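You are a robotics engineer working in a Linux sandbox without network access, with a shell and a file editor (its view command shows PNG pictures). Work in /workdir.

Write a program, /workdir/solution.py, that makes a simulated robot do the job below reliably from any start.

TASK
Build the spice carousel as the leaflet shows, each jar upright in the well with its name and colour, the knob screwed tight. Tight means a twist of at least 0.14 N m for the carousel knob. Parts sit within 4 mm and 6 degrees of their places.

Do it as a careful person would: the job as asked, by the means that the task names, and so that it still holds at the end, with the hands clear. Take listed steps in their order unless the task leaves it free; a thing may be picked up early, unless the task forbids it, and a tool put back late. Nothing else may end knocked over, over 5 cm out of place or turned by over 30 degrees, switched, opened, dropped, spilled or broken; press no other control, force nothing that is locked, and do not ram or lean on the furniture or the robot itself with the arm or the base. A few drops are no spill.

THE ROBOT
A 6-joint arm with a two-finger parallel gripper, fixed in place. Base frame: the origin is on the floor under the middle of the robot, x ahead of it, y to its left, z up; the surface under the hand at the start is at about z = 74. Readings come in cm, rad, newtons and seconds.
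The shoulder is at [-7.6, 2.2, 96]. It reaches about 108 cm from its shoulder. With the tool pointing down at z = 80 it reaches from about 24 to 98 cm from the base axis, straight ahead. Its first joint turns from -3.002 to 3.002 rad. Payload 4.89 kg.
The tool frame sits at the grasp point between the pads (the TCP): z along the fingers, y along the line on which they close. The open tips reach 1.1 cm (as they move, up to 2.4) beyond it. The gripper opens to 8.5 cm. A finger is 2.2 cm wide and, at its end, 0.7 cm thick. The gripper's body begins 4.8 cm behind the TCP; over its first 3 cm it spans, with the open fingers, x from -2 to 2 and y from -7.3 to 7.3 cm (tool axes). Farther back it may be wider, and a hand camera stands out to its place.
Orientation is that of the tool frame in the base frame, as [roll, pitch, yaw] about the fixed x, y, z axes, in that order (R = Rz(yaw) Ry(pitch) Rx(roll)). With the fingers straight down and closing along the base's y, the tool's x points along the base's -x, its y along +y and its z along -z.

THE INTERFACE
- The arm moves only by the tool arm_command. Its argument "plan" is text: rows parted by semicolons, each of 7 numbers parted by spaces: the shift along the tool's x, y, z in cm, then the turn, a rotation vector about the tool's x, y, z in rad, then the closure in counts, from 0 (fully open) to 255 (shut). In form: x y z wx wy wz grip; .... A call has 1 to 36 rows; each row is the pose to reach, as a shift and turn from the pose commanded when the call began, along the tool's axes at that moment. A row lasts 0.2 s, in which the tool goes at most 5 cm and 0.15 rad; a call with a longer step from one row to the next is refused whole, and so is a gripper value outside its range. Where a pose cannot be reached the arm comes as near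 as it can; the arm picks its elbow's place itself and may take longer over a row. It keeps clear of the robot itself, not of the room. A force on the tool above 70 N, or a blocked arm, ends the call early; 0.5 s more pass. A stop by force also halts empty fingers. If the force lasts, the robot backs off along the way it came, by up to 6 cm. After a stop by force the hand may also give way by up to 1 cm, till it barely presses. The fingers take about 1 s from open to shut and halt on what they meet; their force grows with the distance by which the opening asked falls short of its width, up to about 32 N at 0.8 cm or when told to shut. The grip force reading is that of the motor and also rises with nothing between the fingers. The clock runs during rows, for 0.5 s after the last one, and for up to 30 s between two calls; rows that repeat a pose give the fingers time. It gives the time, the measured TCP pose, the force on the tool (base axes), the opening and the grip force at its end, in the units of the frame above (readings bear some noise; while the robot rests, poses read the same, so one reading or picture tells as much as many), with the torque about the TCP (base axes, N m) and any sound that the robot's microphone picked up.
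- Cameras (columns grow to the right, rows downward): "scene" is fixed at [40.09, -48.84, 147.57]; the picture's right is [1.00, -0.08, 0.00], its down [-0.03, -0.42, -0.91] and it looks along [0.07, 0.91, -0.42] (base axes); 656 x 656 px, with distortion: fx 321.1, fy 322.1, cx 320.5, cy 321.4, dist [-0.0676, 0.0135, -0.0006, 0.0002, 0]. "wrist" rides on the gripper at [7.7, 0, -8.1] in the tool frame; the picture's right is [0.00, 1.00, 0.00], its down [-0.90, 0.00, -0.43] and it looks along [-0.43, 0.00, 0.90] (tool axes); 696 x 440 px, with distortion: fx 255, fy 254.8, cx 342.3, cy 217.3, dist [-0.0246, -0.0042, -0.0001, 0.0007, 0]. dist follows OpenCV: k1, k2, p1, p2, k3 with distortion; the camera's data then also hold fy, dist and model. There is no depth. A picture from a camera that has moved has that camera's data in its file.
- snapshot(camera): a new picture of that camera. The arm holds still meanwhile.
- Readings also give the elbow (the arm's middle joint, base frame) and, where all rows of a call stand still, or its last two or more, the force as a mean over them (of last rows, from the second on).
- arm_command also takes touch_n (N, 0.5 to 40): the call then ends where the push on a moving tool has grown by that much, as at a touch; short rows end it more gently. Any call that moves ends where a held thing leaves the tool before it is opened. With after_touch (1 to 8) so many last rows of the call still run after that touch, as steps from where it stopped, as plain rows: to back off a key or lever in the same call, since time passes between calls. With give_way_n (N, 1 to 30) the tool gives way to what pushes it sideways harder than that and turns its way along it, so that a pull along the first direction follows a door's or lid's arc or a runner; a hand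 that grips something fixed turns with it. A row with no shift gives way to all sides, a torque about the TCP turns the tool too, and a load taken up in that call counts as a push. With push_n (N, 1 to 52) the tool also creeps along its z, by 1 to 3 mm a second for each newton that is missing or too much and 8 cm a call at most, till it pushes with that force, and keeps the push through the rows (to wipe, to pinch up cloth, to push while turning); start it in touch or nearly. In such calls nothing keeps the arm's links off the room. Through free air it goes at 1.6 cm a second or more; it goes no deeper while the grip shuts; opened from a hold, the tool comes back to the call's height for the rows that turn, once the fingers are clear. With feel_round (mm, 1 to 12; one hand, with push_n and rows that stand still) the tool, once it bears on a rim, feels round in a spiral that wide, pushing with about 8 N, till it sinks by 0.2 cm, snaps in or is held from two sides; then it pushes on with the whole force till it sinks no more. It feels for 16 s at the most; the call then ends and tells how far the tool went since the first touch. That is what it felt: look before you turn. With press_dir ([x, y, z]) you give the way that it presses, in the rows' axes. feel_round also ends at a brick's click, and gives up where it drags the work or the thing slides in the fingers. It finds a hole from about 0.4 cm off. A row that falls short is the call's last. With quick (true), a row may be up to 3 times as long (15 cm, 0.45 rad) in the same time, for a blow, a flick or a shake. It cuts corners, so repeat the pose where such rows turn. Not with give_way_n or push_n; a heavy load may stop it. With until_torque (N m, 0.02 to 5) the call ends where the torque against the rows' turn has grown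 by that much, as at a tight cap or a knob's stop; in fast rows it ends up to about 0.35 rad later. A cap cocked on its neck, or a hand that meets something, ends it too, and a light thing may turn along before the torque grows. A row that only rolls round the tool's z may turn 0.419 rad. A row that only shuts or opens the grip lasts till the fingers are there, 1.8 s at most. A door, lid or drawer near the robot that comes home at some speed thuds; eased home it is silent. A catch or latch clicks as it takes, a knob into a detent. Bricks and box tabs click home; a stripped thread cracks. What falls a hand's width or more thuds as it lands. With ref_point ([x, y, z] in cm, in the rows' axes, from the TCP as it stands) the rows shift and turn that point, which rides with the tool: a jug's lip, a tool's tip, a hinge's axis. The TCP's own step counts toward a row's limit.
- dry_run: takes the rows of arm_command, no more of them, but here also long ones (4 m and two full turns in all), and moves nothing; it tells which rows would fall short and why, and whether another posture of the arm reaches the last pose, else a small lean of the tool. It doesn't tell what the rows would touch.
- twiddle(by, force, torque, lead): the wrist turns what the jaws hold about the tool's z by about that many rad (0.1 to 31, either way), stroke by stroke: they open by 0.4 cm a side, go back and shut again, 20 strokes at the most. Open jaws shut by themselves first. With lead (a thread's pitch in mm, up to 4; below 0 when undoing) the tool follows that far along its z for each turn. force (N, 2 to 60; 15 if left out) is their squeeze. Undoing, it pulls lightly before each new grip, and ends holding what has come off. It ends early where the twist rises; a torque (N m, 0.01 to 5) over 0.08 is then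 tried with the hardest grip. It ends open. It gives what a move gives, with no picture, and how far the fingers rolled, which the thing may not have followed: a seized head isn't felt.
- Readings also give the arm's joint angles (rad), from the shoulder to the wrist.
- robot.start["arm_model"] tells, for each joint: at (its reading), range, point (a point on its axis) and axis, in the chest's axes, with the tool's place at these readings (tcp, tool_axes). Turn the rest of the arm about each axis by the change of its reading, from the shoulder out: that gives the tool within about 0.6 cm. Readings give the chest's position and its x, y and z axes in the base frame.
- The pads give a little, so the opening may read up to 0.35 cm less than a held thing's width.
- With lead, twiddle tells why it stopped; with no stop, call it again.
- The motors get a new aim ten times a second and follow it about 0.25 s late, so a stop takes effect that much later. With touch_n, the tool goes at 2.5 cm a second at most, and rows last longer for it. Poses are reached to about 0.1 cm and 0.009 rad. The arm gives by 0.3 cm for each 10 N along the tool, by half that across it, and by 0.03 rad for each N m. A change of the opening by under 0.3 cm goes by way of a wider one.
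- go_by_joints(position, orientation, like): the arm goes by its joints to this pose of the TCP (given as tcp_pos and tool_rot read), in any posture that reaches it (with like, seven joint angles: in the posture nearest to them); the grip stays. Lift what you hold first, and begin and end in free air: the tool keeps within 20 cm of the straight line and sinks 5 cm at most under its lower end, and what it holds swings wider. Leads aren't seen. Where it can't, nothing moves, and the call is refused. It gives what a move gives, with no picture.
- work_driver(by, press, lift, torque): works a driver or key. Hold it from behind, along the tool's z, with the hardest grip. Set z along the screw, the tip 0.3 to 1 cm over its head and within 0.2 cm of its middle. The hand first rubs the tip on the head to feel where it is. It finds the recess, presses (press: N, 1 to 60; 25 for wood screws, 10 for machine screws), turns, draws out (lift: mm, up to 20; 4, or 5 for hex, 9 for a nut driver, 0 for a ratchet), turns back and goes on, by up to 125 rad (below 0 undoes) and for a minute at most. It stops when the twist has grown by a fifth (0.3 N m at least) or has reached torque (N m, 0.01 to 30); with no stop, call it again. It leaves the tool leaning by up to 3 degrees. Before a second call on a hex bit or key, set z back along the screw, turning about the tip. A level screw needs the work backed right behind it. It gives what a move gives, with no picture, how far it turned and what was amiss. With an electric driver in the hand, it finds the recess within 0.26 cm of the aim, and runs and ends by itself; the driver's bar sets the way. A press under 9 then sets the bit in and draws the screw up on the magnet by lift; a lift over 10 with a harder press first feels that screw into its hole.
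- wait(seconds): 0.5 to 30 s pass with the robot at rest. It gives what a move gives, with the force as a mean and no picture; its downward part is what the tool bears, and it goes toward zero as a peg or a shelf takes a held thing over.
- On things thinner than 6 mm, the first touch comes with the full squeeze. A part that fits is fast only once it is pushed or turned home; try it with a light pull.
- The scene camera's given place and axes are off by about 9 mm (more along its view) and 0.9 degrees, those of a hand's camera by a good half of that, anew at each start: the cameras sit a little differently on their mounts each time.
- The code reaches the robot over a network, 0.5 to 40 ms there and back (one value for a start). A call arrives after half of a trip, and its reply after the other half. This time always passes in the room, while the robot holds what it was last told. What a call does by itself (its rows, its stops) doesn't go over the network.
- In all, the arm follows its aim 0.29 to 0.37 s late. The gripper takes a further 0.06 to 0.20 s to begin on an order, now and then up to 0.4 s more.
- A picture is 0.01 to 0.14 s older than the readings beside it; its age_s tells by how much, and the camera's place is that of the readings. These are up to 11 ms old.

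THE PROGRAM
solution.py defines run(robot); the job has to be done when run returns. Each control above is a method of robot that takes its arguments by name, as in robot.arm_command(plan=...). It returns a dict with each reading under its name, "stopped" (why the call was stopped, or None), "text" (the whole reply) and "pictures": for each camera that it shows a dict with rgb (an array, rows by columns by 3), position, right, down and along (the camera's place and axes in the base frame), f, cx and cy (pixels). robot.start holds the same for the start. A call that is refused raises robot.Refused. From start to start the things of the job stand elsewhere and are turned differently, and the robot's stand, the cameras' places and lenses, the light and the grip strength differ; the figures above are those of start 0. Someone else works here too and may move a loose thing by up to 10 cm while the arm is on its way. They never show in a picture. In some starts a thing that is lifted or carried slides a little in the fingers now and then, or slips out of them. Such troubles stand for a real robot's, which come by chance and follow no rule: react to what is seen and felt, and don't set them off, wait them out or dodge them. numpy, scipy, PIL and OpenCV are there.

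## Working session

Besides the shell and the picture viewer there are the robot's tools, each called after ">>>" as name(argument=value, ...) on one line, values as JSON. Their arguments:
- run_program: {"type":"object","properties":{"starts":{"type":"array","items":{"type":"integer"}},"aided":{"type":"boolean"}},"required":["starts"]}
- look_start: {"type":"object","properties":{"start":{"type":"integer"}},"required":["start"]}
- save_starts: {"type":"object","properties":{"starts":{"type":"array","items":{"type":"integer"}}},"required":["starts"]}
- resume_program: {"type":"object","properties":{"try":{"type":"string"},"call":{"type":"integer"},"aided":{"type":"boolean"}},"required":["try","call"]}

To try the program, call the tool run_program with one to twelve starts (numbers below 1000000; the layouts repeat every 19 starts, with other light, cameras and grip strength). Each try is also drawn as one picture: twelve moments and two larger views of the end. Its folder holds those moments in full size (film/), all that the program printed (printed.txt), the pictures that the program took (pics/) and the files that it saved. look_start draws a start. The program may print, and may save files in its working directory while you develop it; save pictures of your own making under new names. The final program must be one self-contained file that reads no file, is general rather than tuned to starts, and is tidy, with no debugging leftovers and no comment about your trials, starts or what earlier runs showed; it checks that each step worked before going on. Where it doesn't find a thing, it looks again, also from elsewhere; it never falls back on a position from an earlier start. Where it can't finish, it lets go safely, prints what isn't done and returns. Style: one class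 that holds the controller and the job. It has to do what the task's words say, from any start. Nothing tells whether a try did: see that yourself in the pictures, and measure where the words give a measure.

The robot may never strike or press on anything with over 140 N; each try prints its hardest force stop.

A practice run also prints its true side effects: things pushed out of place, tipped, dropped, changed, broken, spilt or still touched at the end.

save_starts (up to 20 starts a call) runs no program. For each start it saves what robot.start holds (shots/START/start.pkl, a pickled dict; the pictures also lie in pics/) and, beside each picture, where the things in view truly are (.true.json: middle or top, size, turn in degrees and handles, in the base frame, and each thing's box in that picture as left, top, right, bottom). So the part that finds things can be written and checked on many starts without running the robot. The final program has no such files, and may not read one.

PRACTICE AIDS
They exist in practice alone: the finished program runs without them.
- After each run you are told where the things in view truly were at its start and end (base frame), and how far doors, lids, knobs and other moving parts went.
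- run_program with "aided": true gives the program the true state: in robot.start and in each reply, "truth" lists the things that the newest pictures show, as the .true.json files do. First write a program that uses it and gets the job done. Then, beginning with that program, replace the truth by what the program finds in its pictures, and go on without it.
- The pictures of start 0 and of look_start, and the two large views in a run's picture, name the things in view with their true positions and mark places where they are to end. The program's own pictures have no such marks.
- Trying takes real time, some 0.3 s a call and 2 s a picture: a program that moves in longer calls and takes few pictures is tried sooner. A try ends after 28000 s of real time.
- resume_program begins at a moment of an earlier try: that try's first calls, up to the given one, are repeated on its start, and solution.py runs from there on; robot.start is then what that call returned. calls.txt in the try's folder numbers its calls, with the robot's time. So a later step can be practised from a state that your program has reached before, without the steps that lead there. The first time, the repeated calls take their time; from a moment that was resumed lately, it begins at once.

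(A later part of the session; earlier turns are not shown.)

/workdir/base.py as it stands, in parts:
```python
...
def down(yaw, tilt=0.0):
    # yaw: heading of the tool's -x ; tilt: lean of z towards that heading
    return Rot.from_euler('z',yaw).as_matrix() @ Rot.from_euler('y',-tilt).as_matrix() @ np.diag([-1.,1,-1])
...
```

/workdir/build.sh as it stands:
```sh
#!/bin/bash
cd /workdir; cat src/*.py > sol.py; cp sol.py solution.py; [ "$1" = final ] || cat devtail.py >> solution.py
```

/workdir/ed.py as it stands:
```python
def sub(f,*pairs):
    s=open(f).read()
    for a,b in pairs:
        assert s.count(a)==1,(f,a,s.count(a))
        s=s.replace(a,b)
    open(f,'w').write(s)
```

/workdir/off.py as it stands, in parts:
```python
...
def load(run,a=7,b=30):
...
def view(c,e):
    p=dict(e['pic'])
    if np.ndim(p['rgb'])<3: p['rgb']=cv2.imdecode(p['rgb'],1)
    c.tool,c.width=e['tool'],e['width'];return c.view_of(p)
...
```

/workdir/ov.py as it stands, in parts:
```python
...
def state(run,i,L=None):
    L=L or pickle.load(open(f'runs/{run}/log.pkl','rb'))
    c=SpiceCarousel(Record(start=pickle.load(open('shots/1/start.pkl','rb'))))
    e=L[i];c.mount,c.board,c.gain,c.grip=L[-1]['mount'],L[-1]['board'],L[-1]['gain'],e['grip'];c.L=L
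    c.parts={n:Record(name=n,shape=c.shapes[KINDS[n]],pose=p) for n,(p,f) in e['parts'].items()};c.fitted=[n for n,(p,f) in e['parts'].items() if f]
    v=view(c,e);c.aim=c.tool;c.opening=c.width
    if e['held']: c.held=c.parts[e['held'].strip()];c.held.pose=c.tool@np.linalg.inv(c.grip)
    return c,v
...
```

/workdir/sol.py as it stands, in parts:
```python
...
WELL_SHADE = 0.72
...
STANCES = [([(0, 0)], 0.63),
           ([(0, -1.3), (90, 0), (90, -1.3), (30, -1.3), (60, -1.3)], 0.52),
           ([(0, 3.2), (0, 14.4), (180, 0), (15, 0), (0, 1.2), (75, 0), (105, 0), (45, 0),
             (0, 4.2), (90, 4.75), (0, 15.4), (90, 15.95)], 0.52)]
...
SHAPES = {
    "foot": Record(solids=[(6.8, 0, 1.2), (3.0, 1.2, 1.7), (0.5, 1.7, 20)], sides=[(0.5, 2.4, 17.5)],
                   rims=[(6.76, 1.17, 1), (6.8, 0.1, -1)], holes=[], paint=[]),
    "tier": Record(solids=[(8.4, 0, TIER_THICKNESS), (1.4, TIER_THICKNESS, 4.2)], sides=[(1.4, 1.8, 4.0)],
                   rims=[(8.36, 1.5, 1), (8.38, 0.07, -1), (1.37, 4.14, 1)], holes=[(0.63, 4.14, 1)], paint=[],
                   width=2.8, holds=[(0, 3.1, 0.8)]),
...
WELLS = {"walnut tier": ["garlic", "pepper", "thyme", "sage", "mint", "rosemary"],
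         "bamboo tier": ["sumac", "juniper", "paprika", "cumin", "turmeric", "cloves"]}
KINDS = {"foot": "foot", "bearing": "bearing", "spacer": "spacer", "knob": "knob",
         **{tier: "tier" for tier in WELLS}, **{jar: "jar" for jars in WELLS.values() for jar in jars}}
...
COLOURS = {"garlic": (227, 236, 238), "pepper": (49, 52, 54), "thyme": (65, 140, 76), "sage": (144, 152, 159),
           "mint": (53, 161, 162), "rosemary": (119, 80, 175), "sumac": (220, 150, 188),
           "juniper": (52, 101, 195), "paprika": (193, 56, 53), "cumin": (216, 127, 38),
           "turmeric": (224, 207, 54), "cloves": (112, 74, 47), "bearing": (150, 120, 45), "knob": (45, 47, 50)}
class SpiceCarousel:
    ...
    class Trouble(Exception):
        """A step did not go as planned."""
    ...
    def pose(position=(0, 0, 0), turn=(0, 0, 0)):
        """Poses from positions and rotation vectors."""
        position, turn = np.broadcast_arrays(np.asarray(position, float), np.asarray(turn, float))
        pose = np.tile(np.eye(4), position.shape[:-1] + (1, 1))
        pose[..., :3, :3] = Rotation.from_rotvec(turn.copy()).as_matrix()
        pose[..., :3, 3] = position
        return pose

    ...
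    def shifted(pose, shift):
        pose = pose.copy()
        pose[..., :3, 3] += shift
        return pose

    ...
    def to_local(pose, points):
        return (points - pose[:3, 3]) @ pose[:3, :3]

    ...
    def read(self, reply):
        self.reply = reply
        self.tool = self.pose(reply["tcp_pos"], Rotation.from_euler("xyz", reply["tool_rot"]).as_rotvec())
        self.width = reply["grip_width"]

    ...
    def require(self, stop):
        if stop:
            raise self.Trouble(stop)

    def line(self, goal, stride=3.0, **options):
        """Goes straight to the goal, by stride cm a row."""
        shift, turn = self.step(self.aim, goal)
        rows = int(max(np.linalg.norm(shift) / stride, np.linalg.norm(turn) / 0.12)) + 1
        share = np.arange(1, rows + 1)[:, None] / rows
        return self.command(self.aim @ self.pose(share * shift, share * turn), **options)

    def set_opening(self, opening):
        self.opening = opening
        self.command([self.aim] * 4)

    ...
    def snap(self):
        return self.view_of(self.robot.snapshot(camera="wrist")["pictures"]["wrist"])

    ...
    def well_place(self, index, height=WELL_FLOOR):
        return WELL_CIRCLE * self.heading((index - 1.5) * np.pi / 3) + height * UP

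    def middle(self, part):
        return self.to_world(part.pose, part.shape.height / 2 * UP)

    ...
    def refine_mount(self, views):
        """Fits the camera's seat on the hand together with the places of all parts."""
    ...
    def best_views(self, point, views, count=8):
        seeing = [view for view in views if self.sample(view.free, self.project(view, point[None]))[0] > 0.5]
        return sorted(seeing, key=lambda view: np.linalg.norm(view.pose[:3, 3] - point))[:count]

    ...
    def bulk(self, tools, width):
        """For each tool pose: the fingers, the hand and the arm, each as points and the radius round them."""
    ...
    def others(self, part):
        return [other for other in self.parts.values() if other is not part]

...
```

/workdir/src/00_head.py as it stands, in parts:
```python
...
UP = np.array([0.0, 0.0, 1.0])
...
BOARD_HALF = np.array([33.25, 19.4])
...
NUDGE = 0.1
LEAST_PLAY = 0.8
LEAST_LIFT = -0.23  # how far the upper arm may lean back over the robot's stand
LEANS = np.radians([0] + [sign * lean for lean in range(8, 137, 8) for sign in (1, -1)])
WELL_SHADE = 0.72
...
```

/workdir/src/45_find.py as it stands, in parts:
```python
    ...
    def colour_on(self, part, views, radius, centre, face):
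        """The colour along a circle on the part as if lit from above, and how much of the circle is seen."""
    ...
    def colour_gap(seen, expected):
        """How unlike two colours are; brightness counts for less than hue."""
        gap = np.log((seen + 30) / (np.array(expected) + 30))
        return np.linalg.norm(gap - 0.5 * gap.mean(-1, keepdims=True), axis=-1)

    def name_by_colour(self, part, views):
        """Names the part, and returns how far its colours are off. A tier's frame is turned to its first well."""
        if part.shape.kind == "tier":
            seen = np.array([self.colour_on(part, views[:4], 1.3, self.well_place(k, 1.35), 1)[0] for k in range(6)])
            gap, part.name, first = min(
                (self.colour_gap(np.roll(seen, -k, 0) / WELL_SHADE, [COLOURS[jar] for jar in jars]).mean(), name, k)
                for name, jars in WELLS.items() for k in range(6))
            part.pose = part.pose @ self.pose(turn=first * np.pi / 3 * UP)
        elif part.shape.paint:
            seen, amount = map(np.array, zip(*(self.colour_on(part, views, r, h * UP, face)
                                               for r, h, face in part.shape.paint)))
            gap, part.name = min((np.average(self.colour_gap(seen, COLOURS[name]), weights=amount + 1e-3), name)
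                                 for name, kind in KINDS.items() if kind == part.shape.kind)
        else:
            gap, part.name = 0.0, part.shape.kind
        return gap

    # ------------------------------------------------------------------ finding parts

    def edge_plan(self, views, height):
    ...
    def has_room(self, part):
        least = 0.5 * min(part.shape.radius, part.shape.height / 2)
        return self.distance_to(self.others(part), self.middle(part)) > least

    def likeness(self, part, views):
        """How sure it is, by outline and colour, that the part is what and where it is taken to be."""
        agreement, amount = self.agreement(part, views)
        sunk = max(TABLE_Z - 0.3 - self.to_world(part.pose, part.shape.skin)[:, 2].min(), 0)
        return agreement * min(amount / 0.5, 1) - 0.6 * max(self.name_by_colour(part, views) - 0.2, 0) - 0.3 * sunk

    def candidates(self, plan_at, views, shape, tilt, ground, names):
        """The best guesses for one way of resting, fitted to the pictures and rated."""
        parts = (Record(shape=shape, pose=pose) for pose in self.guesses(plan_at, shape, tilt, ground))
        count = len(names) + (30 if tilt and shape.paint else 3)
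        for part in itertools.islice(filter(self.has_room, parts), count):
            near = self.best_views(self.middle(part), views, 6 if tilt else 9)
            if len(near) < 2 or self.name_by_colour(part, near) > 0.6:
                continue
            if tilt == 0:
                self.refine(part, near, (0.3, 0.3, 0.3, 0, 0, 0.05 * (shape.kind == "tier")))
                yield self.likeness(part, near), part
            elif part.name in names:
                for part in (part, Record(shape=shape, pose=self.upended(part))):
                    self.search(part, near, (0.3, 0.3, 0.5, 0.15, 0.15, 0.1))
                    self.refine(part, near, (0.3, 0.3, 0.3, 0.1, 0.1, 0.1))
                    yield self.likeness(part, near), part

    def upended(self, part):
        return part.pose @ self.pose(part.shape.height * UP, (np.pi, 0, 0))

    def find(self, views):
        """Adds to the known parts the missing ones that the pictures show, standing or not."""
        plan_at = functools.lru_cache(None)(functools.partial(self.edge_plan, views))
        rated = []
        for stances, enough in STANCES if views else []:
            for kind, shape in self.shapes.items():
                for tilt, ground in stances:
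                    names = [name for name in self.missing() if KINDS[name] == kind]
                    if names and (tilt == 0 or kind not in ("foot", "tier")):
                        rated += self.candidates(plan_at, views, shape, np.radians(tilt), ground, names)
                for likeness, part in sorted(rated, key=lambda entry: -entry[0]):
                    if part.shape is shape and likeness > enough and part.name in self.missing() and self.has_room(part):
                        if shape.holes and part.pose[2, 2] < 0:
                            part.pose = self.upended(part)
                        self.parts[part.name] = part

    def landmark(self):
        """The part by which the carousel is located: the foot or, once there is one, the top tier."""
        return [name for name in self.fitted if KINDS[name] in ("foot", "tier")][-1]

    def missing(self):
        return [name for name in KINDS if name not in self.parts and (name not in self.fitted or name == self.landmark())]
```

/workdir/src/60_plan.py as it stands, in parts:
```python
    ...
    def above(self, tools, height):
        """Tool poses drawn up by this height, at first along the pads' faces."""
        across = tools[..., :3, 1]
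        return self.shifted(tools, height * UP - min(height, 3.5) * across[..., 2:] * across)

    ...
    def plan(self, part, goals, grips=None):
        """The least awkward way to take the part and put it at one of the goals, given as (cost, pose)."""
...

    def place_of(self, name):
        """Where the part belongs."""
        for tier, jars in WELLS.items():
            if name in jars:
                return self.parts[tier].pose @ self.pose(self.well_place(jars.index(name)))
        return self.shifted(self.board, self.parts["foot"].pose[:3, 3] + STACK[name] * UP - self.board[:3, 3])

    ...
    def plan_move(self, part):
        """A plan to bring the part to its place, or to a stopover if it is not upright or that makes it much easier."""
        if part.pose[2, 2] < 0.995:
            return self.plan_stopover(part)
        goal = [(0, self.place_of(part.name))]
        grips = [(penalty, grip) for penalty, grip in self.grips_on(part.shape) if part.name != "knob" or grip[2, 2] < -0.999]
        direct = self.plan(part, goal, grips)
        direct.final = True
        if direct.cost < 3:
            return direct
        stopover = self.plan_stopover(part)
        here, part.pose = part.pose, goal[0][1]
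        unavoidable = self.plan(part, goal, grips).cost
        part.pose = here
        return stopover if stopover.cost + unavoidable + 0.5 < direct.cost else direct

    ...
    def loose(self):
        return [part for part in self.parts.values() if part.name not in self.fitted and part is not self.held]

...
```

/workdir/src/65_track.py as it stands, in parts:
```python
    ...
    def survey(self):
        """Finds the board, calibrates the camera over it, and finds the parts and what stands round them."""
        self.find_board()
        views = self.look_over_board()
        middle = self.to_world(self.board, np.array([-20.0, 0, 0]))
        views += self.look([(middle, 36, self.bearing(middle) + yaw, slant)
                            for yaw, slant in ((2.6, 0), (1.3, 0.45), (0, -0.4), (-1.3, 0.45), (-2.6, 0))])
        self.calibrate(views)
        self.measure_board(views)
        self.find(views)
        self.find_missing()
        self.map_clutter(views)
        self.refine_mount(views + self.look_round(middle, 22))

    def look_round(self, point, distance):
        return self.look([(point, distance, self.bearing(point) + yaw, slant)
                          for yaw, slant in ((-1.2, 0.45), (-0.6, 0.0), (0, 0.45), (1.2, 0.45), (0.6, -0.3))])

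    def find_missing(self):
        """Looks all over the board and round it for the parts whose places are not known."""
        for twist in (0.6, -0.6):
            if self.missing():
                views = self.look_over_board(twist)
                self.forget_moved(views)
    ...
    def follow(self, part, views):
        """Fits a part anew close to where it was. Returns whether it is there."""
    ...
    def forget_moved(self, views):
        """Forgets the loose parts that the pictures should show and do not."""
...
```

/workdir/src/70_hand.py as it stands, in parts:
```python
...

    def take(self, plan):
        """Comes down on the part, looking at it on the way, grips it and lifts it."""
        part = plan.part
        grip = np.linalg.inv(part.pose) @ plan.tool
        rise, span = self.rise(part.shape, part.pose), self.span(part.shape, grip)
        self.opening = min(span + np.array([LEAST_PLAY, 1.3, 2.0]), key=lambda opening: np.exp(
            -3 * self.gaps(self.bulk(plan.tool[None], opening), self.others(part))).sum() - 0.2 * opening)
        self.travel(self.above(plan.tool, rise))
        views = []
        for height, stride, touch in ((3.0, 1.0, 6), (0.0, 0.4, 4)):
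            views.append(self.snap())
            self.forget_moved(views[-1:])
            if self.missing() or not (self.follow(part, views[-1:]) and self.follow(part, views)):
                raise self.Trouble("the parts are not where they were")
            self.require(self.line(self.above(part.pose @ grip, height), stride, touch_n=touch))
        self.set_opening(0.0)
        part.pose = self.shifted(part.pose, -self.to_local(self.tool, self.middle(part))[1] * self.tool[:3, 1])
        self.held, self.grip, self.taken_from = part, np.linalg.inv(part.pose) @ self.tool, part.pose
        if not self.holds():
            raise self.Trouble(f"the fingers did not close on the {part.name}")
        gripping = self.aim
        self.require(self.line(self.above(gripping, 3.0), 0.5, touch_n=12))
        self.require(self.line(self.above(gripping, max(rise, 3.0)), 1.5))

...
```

```bash
cd /workdir && python - <<'E'
from ed import sub
sub('src/45_find.py',("""                for part in (part, Record(shape=shape, pose=self.upended(part))):
""","""                for part in [Record(shape=shape, pose=pose) for pose in (part.pose, self.upended(part)) * 2]:
"""))
sub('src/65_track.py',("""        self.refine_mount(views + self.look_round(middle, 22))
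""","""        self.refine_mount(views + self.look_round(middle, 22))
        for part in self.loose():
            if part.pose[2, 2] < UPRIGHT:
                self.look_closer(part)

    def look_closer(self, part):
        views = self.look_round(self.middle(part), 26)
        del self.parts[part.name]
        self.find(views)
        self.parts.setdefault(part.name, part)
"""))
sub('src/60_plan.py',("< 0.995:","< UPRIGHT:"))
sub('src/00_head.py',("LEAST_PLAY = 0.8\n","LEAST_PLAY = 0.8\nUPRIGHT = np.cos(np.radians(6))\n"))
sub('src/70_hand.py',("""        for height, stride, touch in ((3.0, 1.0, 6), (0.0, 0.4, 4)):
            views.append(self.snap())
            self.forget_moved(views[-1:])
            if self.missing() or not (self.follow(part, views[-1:]) and self.follow(part, views)):
                raise self.Trouble("the parts are not where they were")
            self.require(self.line(self.above(part.pose @ grip, height), stride, touch_n=touch))
""","""        self.confirm(part, views)
        self.require(self.line(self.above(part.pose @ grip, 3.0), 1.0, touch_n=6))
        self.confirm(part, views)
        if self.line(part.pose @ grip, 0.4, touch_n=4):
            self.edge_past(part.pose @ grip, span)
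"""),("""    def take(self, plan):""","""    def confirm(self, part, views):
        \"\"\"Adds a picture to the views, and checks by it that the part and its neighbours are still there.\"\"\"
        views.append(self.snap())
        self.forget_moved(views[-1:])
        if self.missing() or not (self.follow(part, views[-1:]) and self.follow(part, views)):
            raise self.Trouble("the parts are not where they were")

    def edge_past(self, tool, span):
        \"\"\"When a finger beside the part has met something, narrows the fingers and goes on down.\"\"\"
        if self.tool[2, 3] < tool[2, 3] + 1.6:
            self.line(self.shifted(self.aim, 0.2 * UP))
            self.set_opening(span + 0.45)
            self.line(tool, 0.15, touch_n=4)
        if self.tool[2, 3] > tool[2, 3] + 0.7:
            raise self.Trouble("something is in the way of the fingers")

    def take(self, plan):"""),
("""        self.opening = min(span + np.array([LEAST_PLAY, 1.3, 2.0]), key=lambda opening: np.exp(
            -3 * self.gaps(self.bulk(plan.tool[None], opening), self.others(part))).sum() - 0.2 * opening)
""","""        self.opening = self.opening_for(plan, span)
"""))
sub('src/60_plan.py',("""    def place_of(self, name):""","""    def opening_for(self, plan, span):
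        \"\"\"How wide to come down on the part: wide where there is room, less so off the board.\"\"\"
        on_board = (abs(self.to_local(self.board, self.middle(plan.part))[:2]) < BOARD_HALF).all()
        openings = span + np.linspace(LEAST_PLAY, 2.0 if on_board else 1.2, 3)
        gaps = [self.gaps(self.bulk(plan.tool[None], opening), self.others(plan.part)) for opening in openings]
        return openings[np.argmin([np.exp(-3 * gap).sum() for gap in gaps] - 0.2 * openings)]

    def place_of(self, name):"""))
E
./build.sh; cat > t23.py <<'E'
from ov import *
import glob
J=sum(WELLS.values(),[])
for run in sum((sorted(glob.glob(f'runs/{a}*')) for a in sys.argv[1:]),[]):
    run=run[5:];L=pickle.load(open(f'runs/{run}/log.pkl','rb'))
    k=[j for j,e in enumerate(L) if len(e['parts'])==18]
    if not k:continue
    c,v=state(run,k[0],L);V=[view(c,e) for e in L[7:k[0]]];R=[]
    for n in J:
        p=c.parts[n];near=c.best_views(c.middle(p),V,9)
        seen,am=map(np.array,zip(*(c.colour_on(p,near,r,h*UP,f) for r,h,f in p.shape.paint)))
        g={m:np.average(c.colour_gap(seen,COLOURS[m]),weights=am+1e-3) for m in J};own=g.pop(n);m=min(g,key=g.get);R.append((g[m]-own,f"{n} {own:.2f} {m} {g[m]:.2f}",c.likeness(p,near),n))
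    R.sort();print(run,'|'.join(r[1] for r in R[:2]),'minlike %.2f %s'%min([r[2:] for r in R]+[(c.likeness(p,c.best_views(c.middle(p),V,9)),n) for n,p in c.parts.items() if n not in J]))
E
python t23.py 017 018
```

```text
017_start2 garlic 0.10 sumac 0.31|paprika 0.16 cloves 0.36 minlike 0.67 bearing
017_start4 sage 0.11 garlic 0.23|cloves 0.20 pepper 0.37 minlike 0.59 cloves
017_start6 garlic 0.10 sumac 0.29|sage 0.13 sumac 0.34 minlike 0.54 pepper
018_start1 sumac 0.17 sage 0.34|sage 0.12 sumac 0.32 minlike 0.69 garlic
018_start10 garlic 0.12 sage 0.29|mint 0.17 juniper 0.39 minlike 0.76 cloves
018_start11 sage 0.14 garlic 0.28|cumin 0.22 turmeric 0.39 minlike 0.41 thyme
018_start13 cumin 0.20 turmeric 0.32|turmeric 0.09 cumin 0.30 minlike 0.65 cumin
018_start16 cumin 0.18 cloves 0.39|turmeric 0.15 cumin 0.37 minlike 0.71 cumin
018_start17 garlic 0.11 sumac 0.30|sage 0.09 sumac 0.31 minlike 0.69 mint
018_start5 garlic 0.11 sage 0.24|cumin 0.19 turmeric 0.33 minlike 0.66 garlic
018_start7 sumac 0.26 garlic 0.28|sage 0.17 garlic 0.30 minlike 0.66 bearing
```

```bash
cd /workdir && python - <<'E'
from ed import sub
s=open('src/45_find.py').read()
a=s.index("    def name_by_colour");b=s.index("    # ------------------------------------------------------------------ finding parts")
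s=s[:a]+'''    def name_by_colour(self, part, views):
        """Notes how far the part's colours are off for each name. Gives it the best name, and returns that gap."""
        names = [name for name, kind in KINDS.items() if kind == part.shape.kind]
        if part.shape.kind == "tier":
            seen = np.array([self.colour_on(part, views[:4], 1.3, self.well_place(k, 1.35), 1)[0] for k in range(6)])
            gaps = np.array([[self.colour_gap(np.roll(seen, -k, 0) / WELL_SHADE, [COLOURS[jar] for jar in WELLS[name]]).mean()
                              for name in names] for k in range(6)])
            part.pose = part.pose @ self.pose(turn=gaps.min(1).argmin() * np.pi / 3 * UP)
            gaps = gaps.min(0)
        elif part.shape.paint:
            seen, amount = map(np.array, zip(*(self.colour_on(part, views, r, h * UP, face)
                                               for r, h, face in part.shape.paint)))
            gaps = [np.average(self.colour_gap(seen, COLOURS[name]), weights=amount + 1e-3) for name in names]
        else:
            gaps = [0.0]
        part.name, part.colour_gaps = names[np.argmin(gaps)], dict(zip(names, gaps))
        return min(gaps)

'''+s[b:]
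a=s.index("    def find(self");b=s.index("    def landmark")
s=s[:a]+'''    def admit(self, part, peers):
        """Adds a part to the known ones, if it and its newly found peers can each get a name that suits its colour."""
        if part.shape.holes and part.pose[2, 2] < 0:
            part.pose = self.upended(part)
        group = peers + [part]
        names = [peer.name for peer in peers] + [name for name in self.missing() if name in part.colour_gaps]
        excess = np.array([[one.colour_gaps[name] - min(one.colour_gaps.values()) for name in names] for one in group])
        rows, columns = linear_sum_assignment(excess)
        if len(rows) == len(group) and excess[rows, columns].max() < 0.08:
            peers.append(part)
            for one, column in zip(group, columns):
                one.name = names[column]
                self.parts[one.name] = one

    def find(self, views):
        """Adds to the known parts the missing ones that the pictures show, standing or not."""
        plan_at = functools.lru_cache(None)(functools.partial(self.edge_plan, views))
        rated, found = ({kind: [] for kind in SHAPES} for _ in range(2))
        for (stances, enough), (kind, shape) in itertools.product(STANCES if views else [], self.shapes.items()):
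            names = [name for name in self.missing() if KINDS[name] == kind]
            for tilt, ground in stances:
                if names and (tilt == 0 or kind not in ("foot", "tier")):
                    rated[kind] += self.candidates(plan_at, views, shape, np.radians(tilt), ground, names)
            for likeness, part in sorted(rated[kind], key=lambda entry: -entry[0]):
                if names and likeness > enough and self.parts.get(part.name) is not part and self.has_room(part):
                    self.admit(part, found[kind])

'''+s[b:]
s=s.replace("            elif part.name in names:\n","            elif min(part.colour_gaps[name] for name in names) < part.colour_gaps[part.name] + 0.08:\n")
open('src/45_find.py','w').write(s)
E
./build.sh; cat > t24.py <<'E'
from ov import *
import glob
for run in sum((sorted(glob.glob(f'runs/{a}')) for a in sys.argv[1:]),[]):
    run=run[5:];L=pickle.load(open(f'runs/{run}/log.pkl','rb'))
    k=[j for j,e in enumerate(L) if len(e['parts'])==18]
    if not k:continue
    c,v=state(run,k[0],L);V=[view(c,e) for e in L[7:k[0]]];P=c.parts;c.parts={};t=time.time();c.find(V);o=[]
    for n,p in c.parts.items():
        d=np.linalg.norm(c.middle(p)-c.middle(P[n]));a=np.degrees(np.arccos(min(1,p.pose[:3,2]@P[n].pose[:3,2])))
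        if d>.3 or a>6 or ('tier' in n and p.pose[:3,0]@P[n].pose[:3,0]<.99):o.append(f'{n} {d:.1f} {a:.0f}')
    print(run,round(time.time()-t),c.missing(),o)
E
python t24.py '017_*' '018_start[157]' & python t24.py '018_start1?'; wait
```

```text
018_start10 21 [] []
018_start11 59 [] ['thyme 1.4 164']
018_start13 17 [] []
018_start16 14 [] []
018_start17 18 [] []
017_start2 24 [] []
017_start4 25 [] []
017_start6 40 [] []
018_start1 30 [] []
018_start5 36 [] []
018_start7 71 [] []
```

```bash
cd /workdir && ls && wc -l src/*.py && cat build.sh
```

```text
V1.pkl
ba0.py
base.py
build.sh
ctx.sh
d.py
devtail.py
dv.py
ed.py
hand.py
mos.py
off.py
ortho.py
ov.py
pics
prof.py
rep.sh
resume.sh
rings.py
runs
shots
sol.py
solution.py
src
start0
survey.py
t1.py
t10.py
t11.py
t12.py
t13.py
t14.py
t15.py
t16.py
t17.py
t18.py
t19.py
t2.py
t20.py
t21.py
t22.py
t23.py
t24.py
t3.py
t4.py
t5.py
t6.py
t7.py
t8.py
t9.py
x.py
zo.py
   50 src/00_head.py
   42 src/01_shapes.py
   69 src/10_class.py
  118 src/20_arm.py
  119 src/30_camera.py
  186 src/40_match.py
  158 src/45_find.py
  122 src/50_board.py
   87 src/55_clear.py
  166 src/60_plan.py
  128 src/65_track.py
  163 src/70_hand.py
   81 src/80_job.py
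    4 src/99_run.py
 1493 total
#!/bin/bash
cd /workdir; cat src/*.py > sol.py; cp sol.py solution.py; [ "$1" = final ] || cat devtail.py >> solution.py
```

```bash
cd /workdir && cat src/00_head.py src/10_class.py src/20_arm.py src/80_job.py src/99_run.py
```

```text
"""Builds the spice carousel: bearing, walnut tier, six jars, spacer, bamboo tier, six jars, knob.

Lengths are in cm and angles in rad. A pose is a 4 x 4 matrix. A part's frame has its origin in the
middle of its underside and z along its axis. Parts are found by matching their outlines to the
edges in the wrist camera's pictures.
"""
import functools
import itertools
from types import SimpleNamespace as Record

import cv2
import numpy as np
from scipy.ndimage import distance_transform_edt, grey_closing, label, maximum_filter, median_filter
from scipy.optimize import least_squares, linear_sum_assignment
from scipy.spatial import cKDTree
from scipy.spatial.transform import Rotation

UP = np.array([0.0, 0.0, 1.0])
TABLE_Z = 74.0
BOARD_HALF = np.array([33.25, 19.4])
BOARD_THICKNESS = 1.3

# The hand as boxes in the tool frame, mirrored in y: (x0, x1, y0, y1, z0, z1).
# Those of a finger are measured from the pad's face and from its tip.
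FINGER_BOXES = np.array([(-1.1, 1.1, 0.0, 0.7, -3.8, 0.0),
                         (-0.8, 0.8, 0.0, 1.3, -4.2, -0.3),
                         (-1.95, 1.95, -0.1, 1.6, -7.0, -3.9),
                         (-1.4, 1.4, 0.0, 3.2, -7.0, -4.3)])
BODY_BOXES = np.array([(-2.0, 2.0, -4.3, 4.3, -10.0, -4.8),
                       (-1.4, 1.4, -7.2, 7.2, -10.0, -5.0),
                       (-5.1, -2.5, -1.6, 1.6, -11.8, -7.9),
                       (5.8, 9.4, -2.3, 2.3, -12.0, -7.6),
                       (3.0, 6.0, -1.5, 1.5, -13.0, -9.5)])
SEARCH_HALF = BOARD_HALF + 20
PLAN_CELL, CLUTTER_CELL = 0.18, 0.4
UNKNOWN_HEIGHT = 23.0
NUDGE = 0.1
LEAST_PLAY = 0.8
UPRIGHT = np.cos(np.radians(6))
LEAST_LIFT = -0.23  # how far the upper arm may lean back over the robot's stand
LEANS = np.radians([0] + [sign * lean for lean in range(8, 137, 8) for sign in (1, -1)])
WELL_SHADE = 0.72
THREAD_TRAVEL, THREAD_PITCH_MM, KNOB_TORQUE = 0.9, 1.25, 0.22

# Ways in which a part may rest, as (tilt in degrees, height over the board), the usual ones first. With each
# group goes the likeness that settles it.
STANCES = [([(0, 0)], 0.63),
           ([(0, -1.3), (90, 0), (90, -1.3), (30, -1.3), (60, -1.3)], 0.52),
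           ([(0, 3.2), (0, 14.4), (180, 0), (15, 0), (0, 1.2), (75, 0), (105, 0), (45, 0),
             (0, 4.2), (90, 4.75), (0, 15.4), (90, 15.95)], 0.52)]


class SpiceCarousel:
    """The arm's controller, its eyes and the job."""

    class Trouble(Exception):
        """A step did not go as planned."""

    def __init__(self, robot):
        self.robot = robot
        self.random = np.random.default_rng(0)
        self.read(robot.start)
        self.aim = self.tool.copy()
        self.opening = self.width
        self.measure_arm(robot.start)
        self.camera_seat = np.linalg.inv(self.tool) @ self.camera_pose(robot.start["pictures"]["wrist"])
        self.mount = np.eye(4)
        self.gain = np.ones(3)
        self.board = None
        self.clutter = None
        self.parts = {}
        self.fitted = ["foot"]
        self.held = self.grip = self.taken_from = None
        self.hand_skins = {}
        self.shapes = {kind: self.make_shape(kind) for kind in SHAPES}

    # ------------------------------------------------------------------ geometry

    @staticmethod
    def pose(position=(0, 0, 0), turn=(0, 0, 0)):
        """Poses from positions and rotation vectors."""
        position, turn = np.broadcast_arrays(np.asarray(position, float), np.asarray(turn, float))
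        pose = np.tile(np.eye(4), position.shape[:-1] + (1, 1))
        pose[..., :3, :3] = Rotation.from_rotvec(turn.copy()).as_matrix()
        pose[..., :3, 3] = position
        return pose

    @staticmethod
    def shifted(pose, shift):
        pose = pose.copy()
        pose[..., :3, 3] += shift
        return pose

    @staticmethod
    def to_world(pose, points):
        return points @ np.swapaxes(pose[..., :3, :3], -1, -2) + (
            pose[:3, 3] if pose.ndim == 2 else pose[:, None, :3, 3])

    @staticmethod
    def to_local(pose, points):
        return (points - pose[:3, 3]) @ pose[:3, :3]

    @staticmethod
    def unit(vectors):
        return vectors / (np.linalg.norm(vectors, axis=-1, keepdims=True) + 1e-12)

    @staticmethod
    def heading(angle):
        return np.stack([np.cos(angle), np.sin(angle), np.zeros_like(angle)], -1)

    @staticmethod
    def step(start, end):
        """Shift and rotation vector from one pose to another, in the axes of the first."""
        change = np.linalg.inv(start) @ end
        return change[..., :3, 3], Rotation.from_matrix(change[..., :3, :3]).as_rotvec()

    def pointing_down(self, position, yaw, lean=0.0):
        """The tool with its camera on the side opposite yaw; lean swings the fingers toward yaw."""
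        return self.pose(position, np.multiply.outer(yaw, UP)) @ self.pose(turn=(0, np.pi - lean, 0))

    # ------------------------------------------------------------------ kinematics

    def measure_arm(self, start):
        model = start["arm_model"]
        point, axis = np.array(model["point"]), np.array(model["axis"])
        self.base = point[0] + start["chest position"]
        self.upper_arm = np.linalg.norm(np.cross(point[3] - point[1], axis[1]))
        self.forearm = np.linalg.norm(np.cross(point[4] - point[3], axis[1]))
        self.wrist_offset = (point[5] - point[0]) @ axis[1]
        self.wrist_length = abs((point[6] - point[4]) @ axis[5])
        self.hand_length = (model["tcp"] - point[5]) @ axis[6]
        self.limits = np.delete(model["range"], 2, axis=0)

    def joints(self, pose):
        """The six joint angles for tool poses, elbow up, and the reach that is left to spare."""
        along = pose[..., :3, 2]
        wrist = pose[..., :3, 3] - self.hand_length * along - self.base
        radius = np.maximum(np.hypot(wrist[..., 0], wrist[..., 1]), self.wrist_offset)
        pan = np.arctan2(wrist[..., 1], wrist[..., 0]) - np.arcsin(self.wrist_offset / radius)
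        ahead, left = self.heading(pan), self.heading(pan + np.pi / 2)
        link = self.unit(np.cross(along, left))
        end = wrist - self.wrist_length * link
        out, up = np.sum(end * ahead, -1), end[..., 2]
        a, b, span = self.upper_arm, self.forearm, np.hypot(out, up)
        elbow = np.arccos(np.clip((span ** 2 - a * a - b * b) / (2 * a * b), -1, 1))
        lift = np.arctan2(out, up) - np.arctan2(b * np.sin(elbow), a + b * np.cos(elbow))
        pitch = lift + elbow + np.arctan2(link[..., 2], np.sum(link * ahead, -1))
        swing = np.arccos(np.clip(np.sum(along * left, -1), -1, 1))
        roll = np.arctan2(np.sum(link * pose[..., :3, 1], -1), -np.sum(link * pose[..., :3, 0], -1))
        return np.stack([pan, lift, elbow, pitch, swing, roll], -1), a + b - span

    def links(self, joints):
        """For each row of joint angles, the tool's pose, and the forearm and wrist as line segments."""
        lift, elbow, pitch, swing, roll = joints.T[1:, :, None]
        ahead, left = self.heading(joints[:, 0]), self.heading(joints[:, 0] + np.pi / 2)
        middle = self.base + self.upper_arm * (np.sin(lift) * ahead + np.cos(lift) * UP)
        end = middle + self.forearm * (np.sin(lift + elbow) * ahead + np.cos(lift + elbow) * UP)
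        rise = pitch - lift - elbow
        link = np.cos(rise) * ahead + np.sin(rise) * UP
        along = np.cos(swing) * left + np.sin(swing) * (np.sin(rise) * ahead - np.cos(rise) * UP)
        corner = end + self.wrist_offset * left
        wrist = corner + self.wrist_length * link
        across = -np.cos(roll) * link - np.sin(roll) * np.cross(along, link)
        tools = self.pose(wrist + self.hand_length * along)
        tools[:, :3, :3] = np.dstack([across, np.cross(along, across), along])
        return tools, np.moveaxis([(middle, end), (end - 3 * left, corner), (corner - 3 * link, wrist),
                                   (wrist - 3 * along, wrist + 5 * along)], 2, 0)

    def reachable(self, pose, spare=0.4):
        joints, left = self.joints(pose)
        margin = np.array([0.9, 0.1, 0.0, 0.1, 0.5, 0.1])
        inside = (joints > self.limits[:, 0] + margin) & (joints < self.limits[:, 1] - margin)
        return inside.all(-1) & (left > spare) & (joints[..., 1] > LEAST_LIFT) & (joints[..., 2] < 2.65) & (joints[..., 4] > 0.45)

    # ------------------------------------------------------------------ moving

    def read(self, reply):
        self.reply = reply
        self.tool = self.pose(reply["tcp_pos"], Rotation.from_euler("xyz", reply["tool_rot"]).as_rotvec())
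        self.width = reply["grip_width"]

    def command(self, poses, **options):
        """Goes through the poses, one a row. Returns why the arm stopped early, or None."""
        closure = np.interp(self.opening, (0, 2.49, 4.05, 6.26, 8.5), (250, 180, 135, 70, 0))
        for first in range(0, len(poses), 36):
            batch = np.array(poses[first:first + 36])
            rows = np.hstack(self.step(self.aim, batch))
            plan = "; ".join(" ".join(f"{v:.4f}" for v in row) + f" {closure:.0f}" for row in rows)
            self.read(self.robot.arm_command(plan=plan, **options))
            shift, turn = self.step(batch[-1], self.tool)
            if self.reply["stopped"] or np.linalg.norm(shift) > 0.8 or np.linalg.norm(turn) > 0.05:
                self.aim = self.tool.copy()
                return self.reply["stopped"] or "the arm fell short"
            self.aim = batch[-1] @ self.pose(0.3 * shift, 0.3 * turn)
        return None

    def require(self, stop):
        if stop:
            raise self.Trouble(stop)

    def line(self, goal, stride=3.0, **options):
        """Goes straight to the goal, by stride cm a row."""
        shift, turn = self.step(self.aim, goal)
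        rows = int(max(np.linalg.norm(shift) / stride, np.linalg.norm(turn) / 0.12)) + 1
        share = np.arange(1, rows + 1)[:, None] / rows
        return self.command(self.aim @ self.pose(share * shift, share * turn), **options)

    def set_opening(self, opening):
        self.opening = opening
        self.command([self.aim] * 4)

    def sweep(self, stations, stride):
        """The poses along a path that is straight in joint space between the stations."""
        poses = []
        for start, end in zip(stations, stations[1:]):
            if poses and np.allclose(start, end):
                continue
            a, b = self.joints(start)[0], self.joints(end)[0]
            share = np.linspace(0, 1, 25)
            coarse = self.links(a + np.outer(share, b - a))[0]
            shift, turn = self.step(coarse[:-1], coarse[1:])
            effort = np.maximum(np.linalg.norm(shift, axis=1) / stride, np.linalg.norm(turn, axis=1) / 0.125)
            effort = np.r_[0, np.cumsum(effort + 1e-9)]
            even = np.interp(np.linspace(0, effort[-1], int(effort[-1]) + 2), effort, share)
            poses += [*self.links(a + np.outer(even, b - a))[0][1:-1], end]
        return poses

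    def raised(self, pose, height):
        """The pose lifted to at least this height, and drawn in or out as far as the reach demands."""
        pose = self.shifted(pose, UP * max(height - pose[2, 3], 0))
        inward = self.unit((self.base - pose[:3, 3]) * (1, 1, 0))
        for _ in range(40):
            joints, spare = self.joints(pose)
            if spare > 0.3 and joints[1] > LEAST_LIFT - 0.01:
                break
            pose = self.shifted(pose, -inward if spare > 0.3 else inward)
        return pose

    # ------------------------------------------------------------------ the job

    def back_off(self):
        """Lets go of what is not properly held, and goes up until the hand is in free air."""
        if self.held and not self.holds():
            self.set_opening(max(self.span(self.held.shape, self.grip), self.width) + LEAST_PLAY)
            del self.parts[self.held.name]
            self.held = None
        poses = np.array([self.above(self.aim, height) for height in range(24)])
        poses = poses[:max(np.sum(self.joints(poses)[1] > 0.2), 1)]
        self.line(poses[np.argmax(np.minimum(self.clearance(poses), 1.0))], 1.0, touch_n=15)

    def recover(self, step):
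        """After a setback: gets clear, looks again how things stand, and frees the hand."""
        self.back_off()
        views = self.look_round(self.tool[:3, 3] * (1, 1, 0) + (TABLE_Z + 5) * UP, 34)
        self.forget_moved(views)
        for name in step:
            if name in self.missing() and name != "knob" and "foot" in self.parts:
                part = Record(name=name, shape=self.shapes[KINDS[name]], pose=self.place_of(name))
                if self.is_home(part, views) and self.likeness(part, views) > 0.55 and part.name == name:
                    self.parts[name] = part
                    self.fitted.append(name)
        self.find(views)
        self.find_missing()
        if "foot" not in self.parts or self.landmark() == "foot":
            self.restack(self.pose(self.parts[self.landmark()].pose[:3, 3] - STACK[self.landmark()] * UP))
        for part in self.loose():
            if part.name in step and part.name != "knob" and self.is_home(part, self.best_views(self.middle(part), views)):
                self.fitted.append(part.name)
        if self.held:
            self.free_hand()

    def free_hand(self):
        """Puts the held part down where that is easiest."""
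        part = self.held
        goals = self.free_spots(part) + [(1.5, self.taken_from)] + (self.free_beds(part) if part.shape.height > 5 else [])
        self.set_aside(min(goals, key=lambda goal: goal[0] + self.rate(part, goal[1], self.grip)[1].min())[1])

    def fit_one(self, step):
        """Works until one more part of this step is at its place."""
        count, setback = len(self.fitted), None
        for _ in range(10):
            try:
                if setback:
                    self.recover(step)
                    setback = None
                if len(self.fitted) == count:
                    plan = self.next_plan(step)
                    self.take(plan)
                    if plan.final:
                        self.put_home()
                    else:
                        self.set_aside(plan.goal)
                if len(self.fitted) > count:
                    return
            except (self.Trouble, self.robot.Refused) as trouble:
                setback = str(trouble)
        raise self.Trouble(setback or "the parts do not come within easy reach")

    def withdraw(self):
        """Leaves the hand empty and clear of the work."""
        self.back_off()
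        if self.held:
            self.free_hand()
        self.travel(self.raised(self.aim, TABLE_Z + 38))

    def run(self):
        try:
            self.survey()
            for step in STEPS:
                while not set(step) <= set(self.fitted):
                    self.fit_one(step)
            print("The carousel is built and its knob is tight.")
        except (self.Trouble, self.robot.Refused) as trouble:
            print(f"Stopped: {trouble}. Not fitted:", ", ".join(name for name in sum(STEPS, []) if name not in self.fitted))
        try:
            self.withdraw()
        except (self.Trouble, self.robot.Refused) as trouble:
            print(f"The hand is not clear: {trouble}.")


def run(robot):
    SpiceCarousel(robot).run()
```

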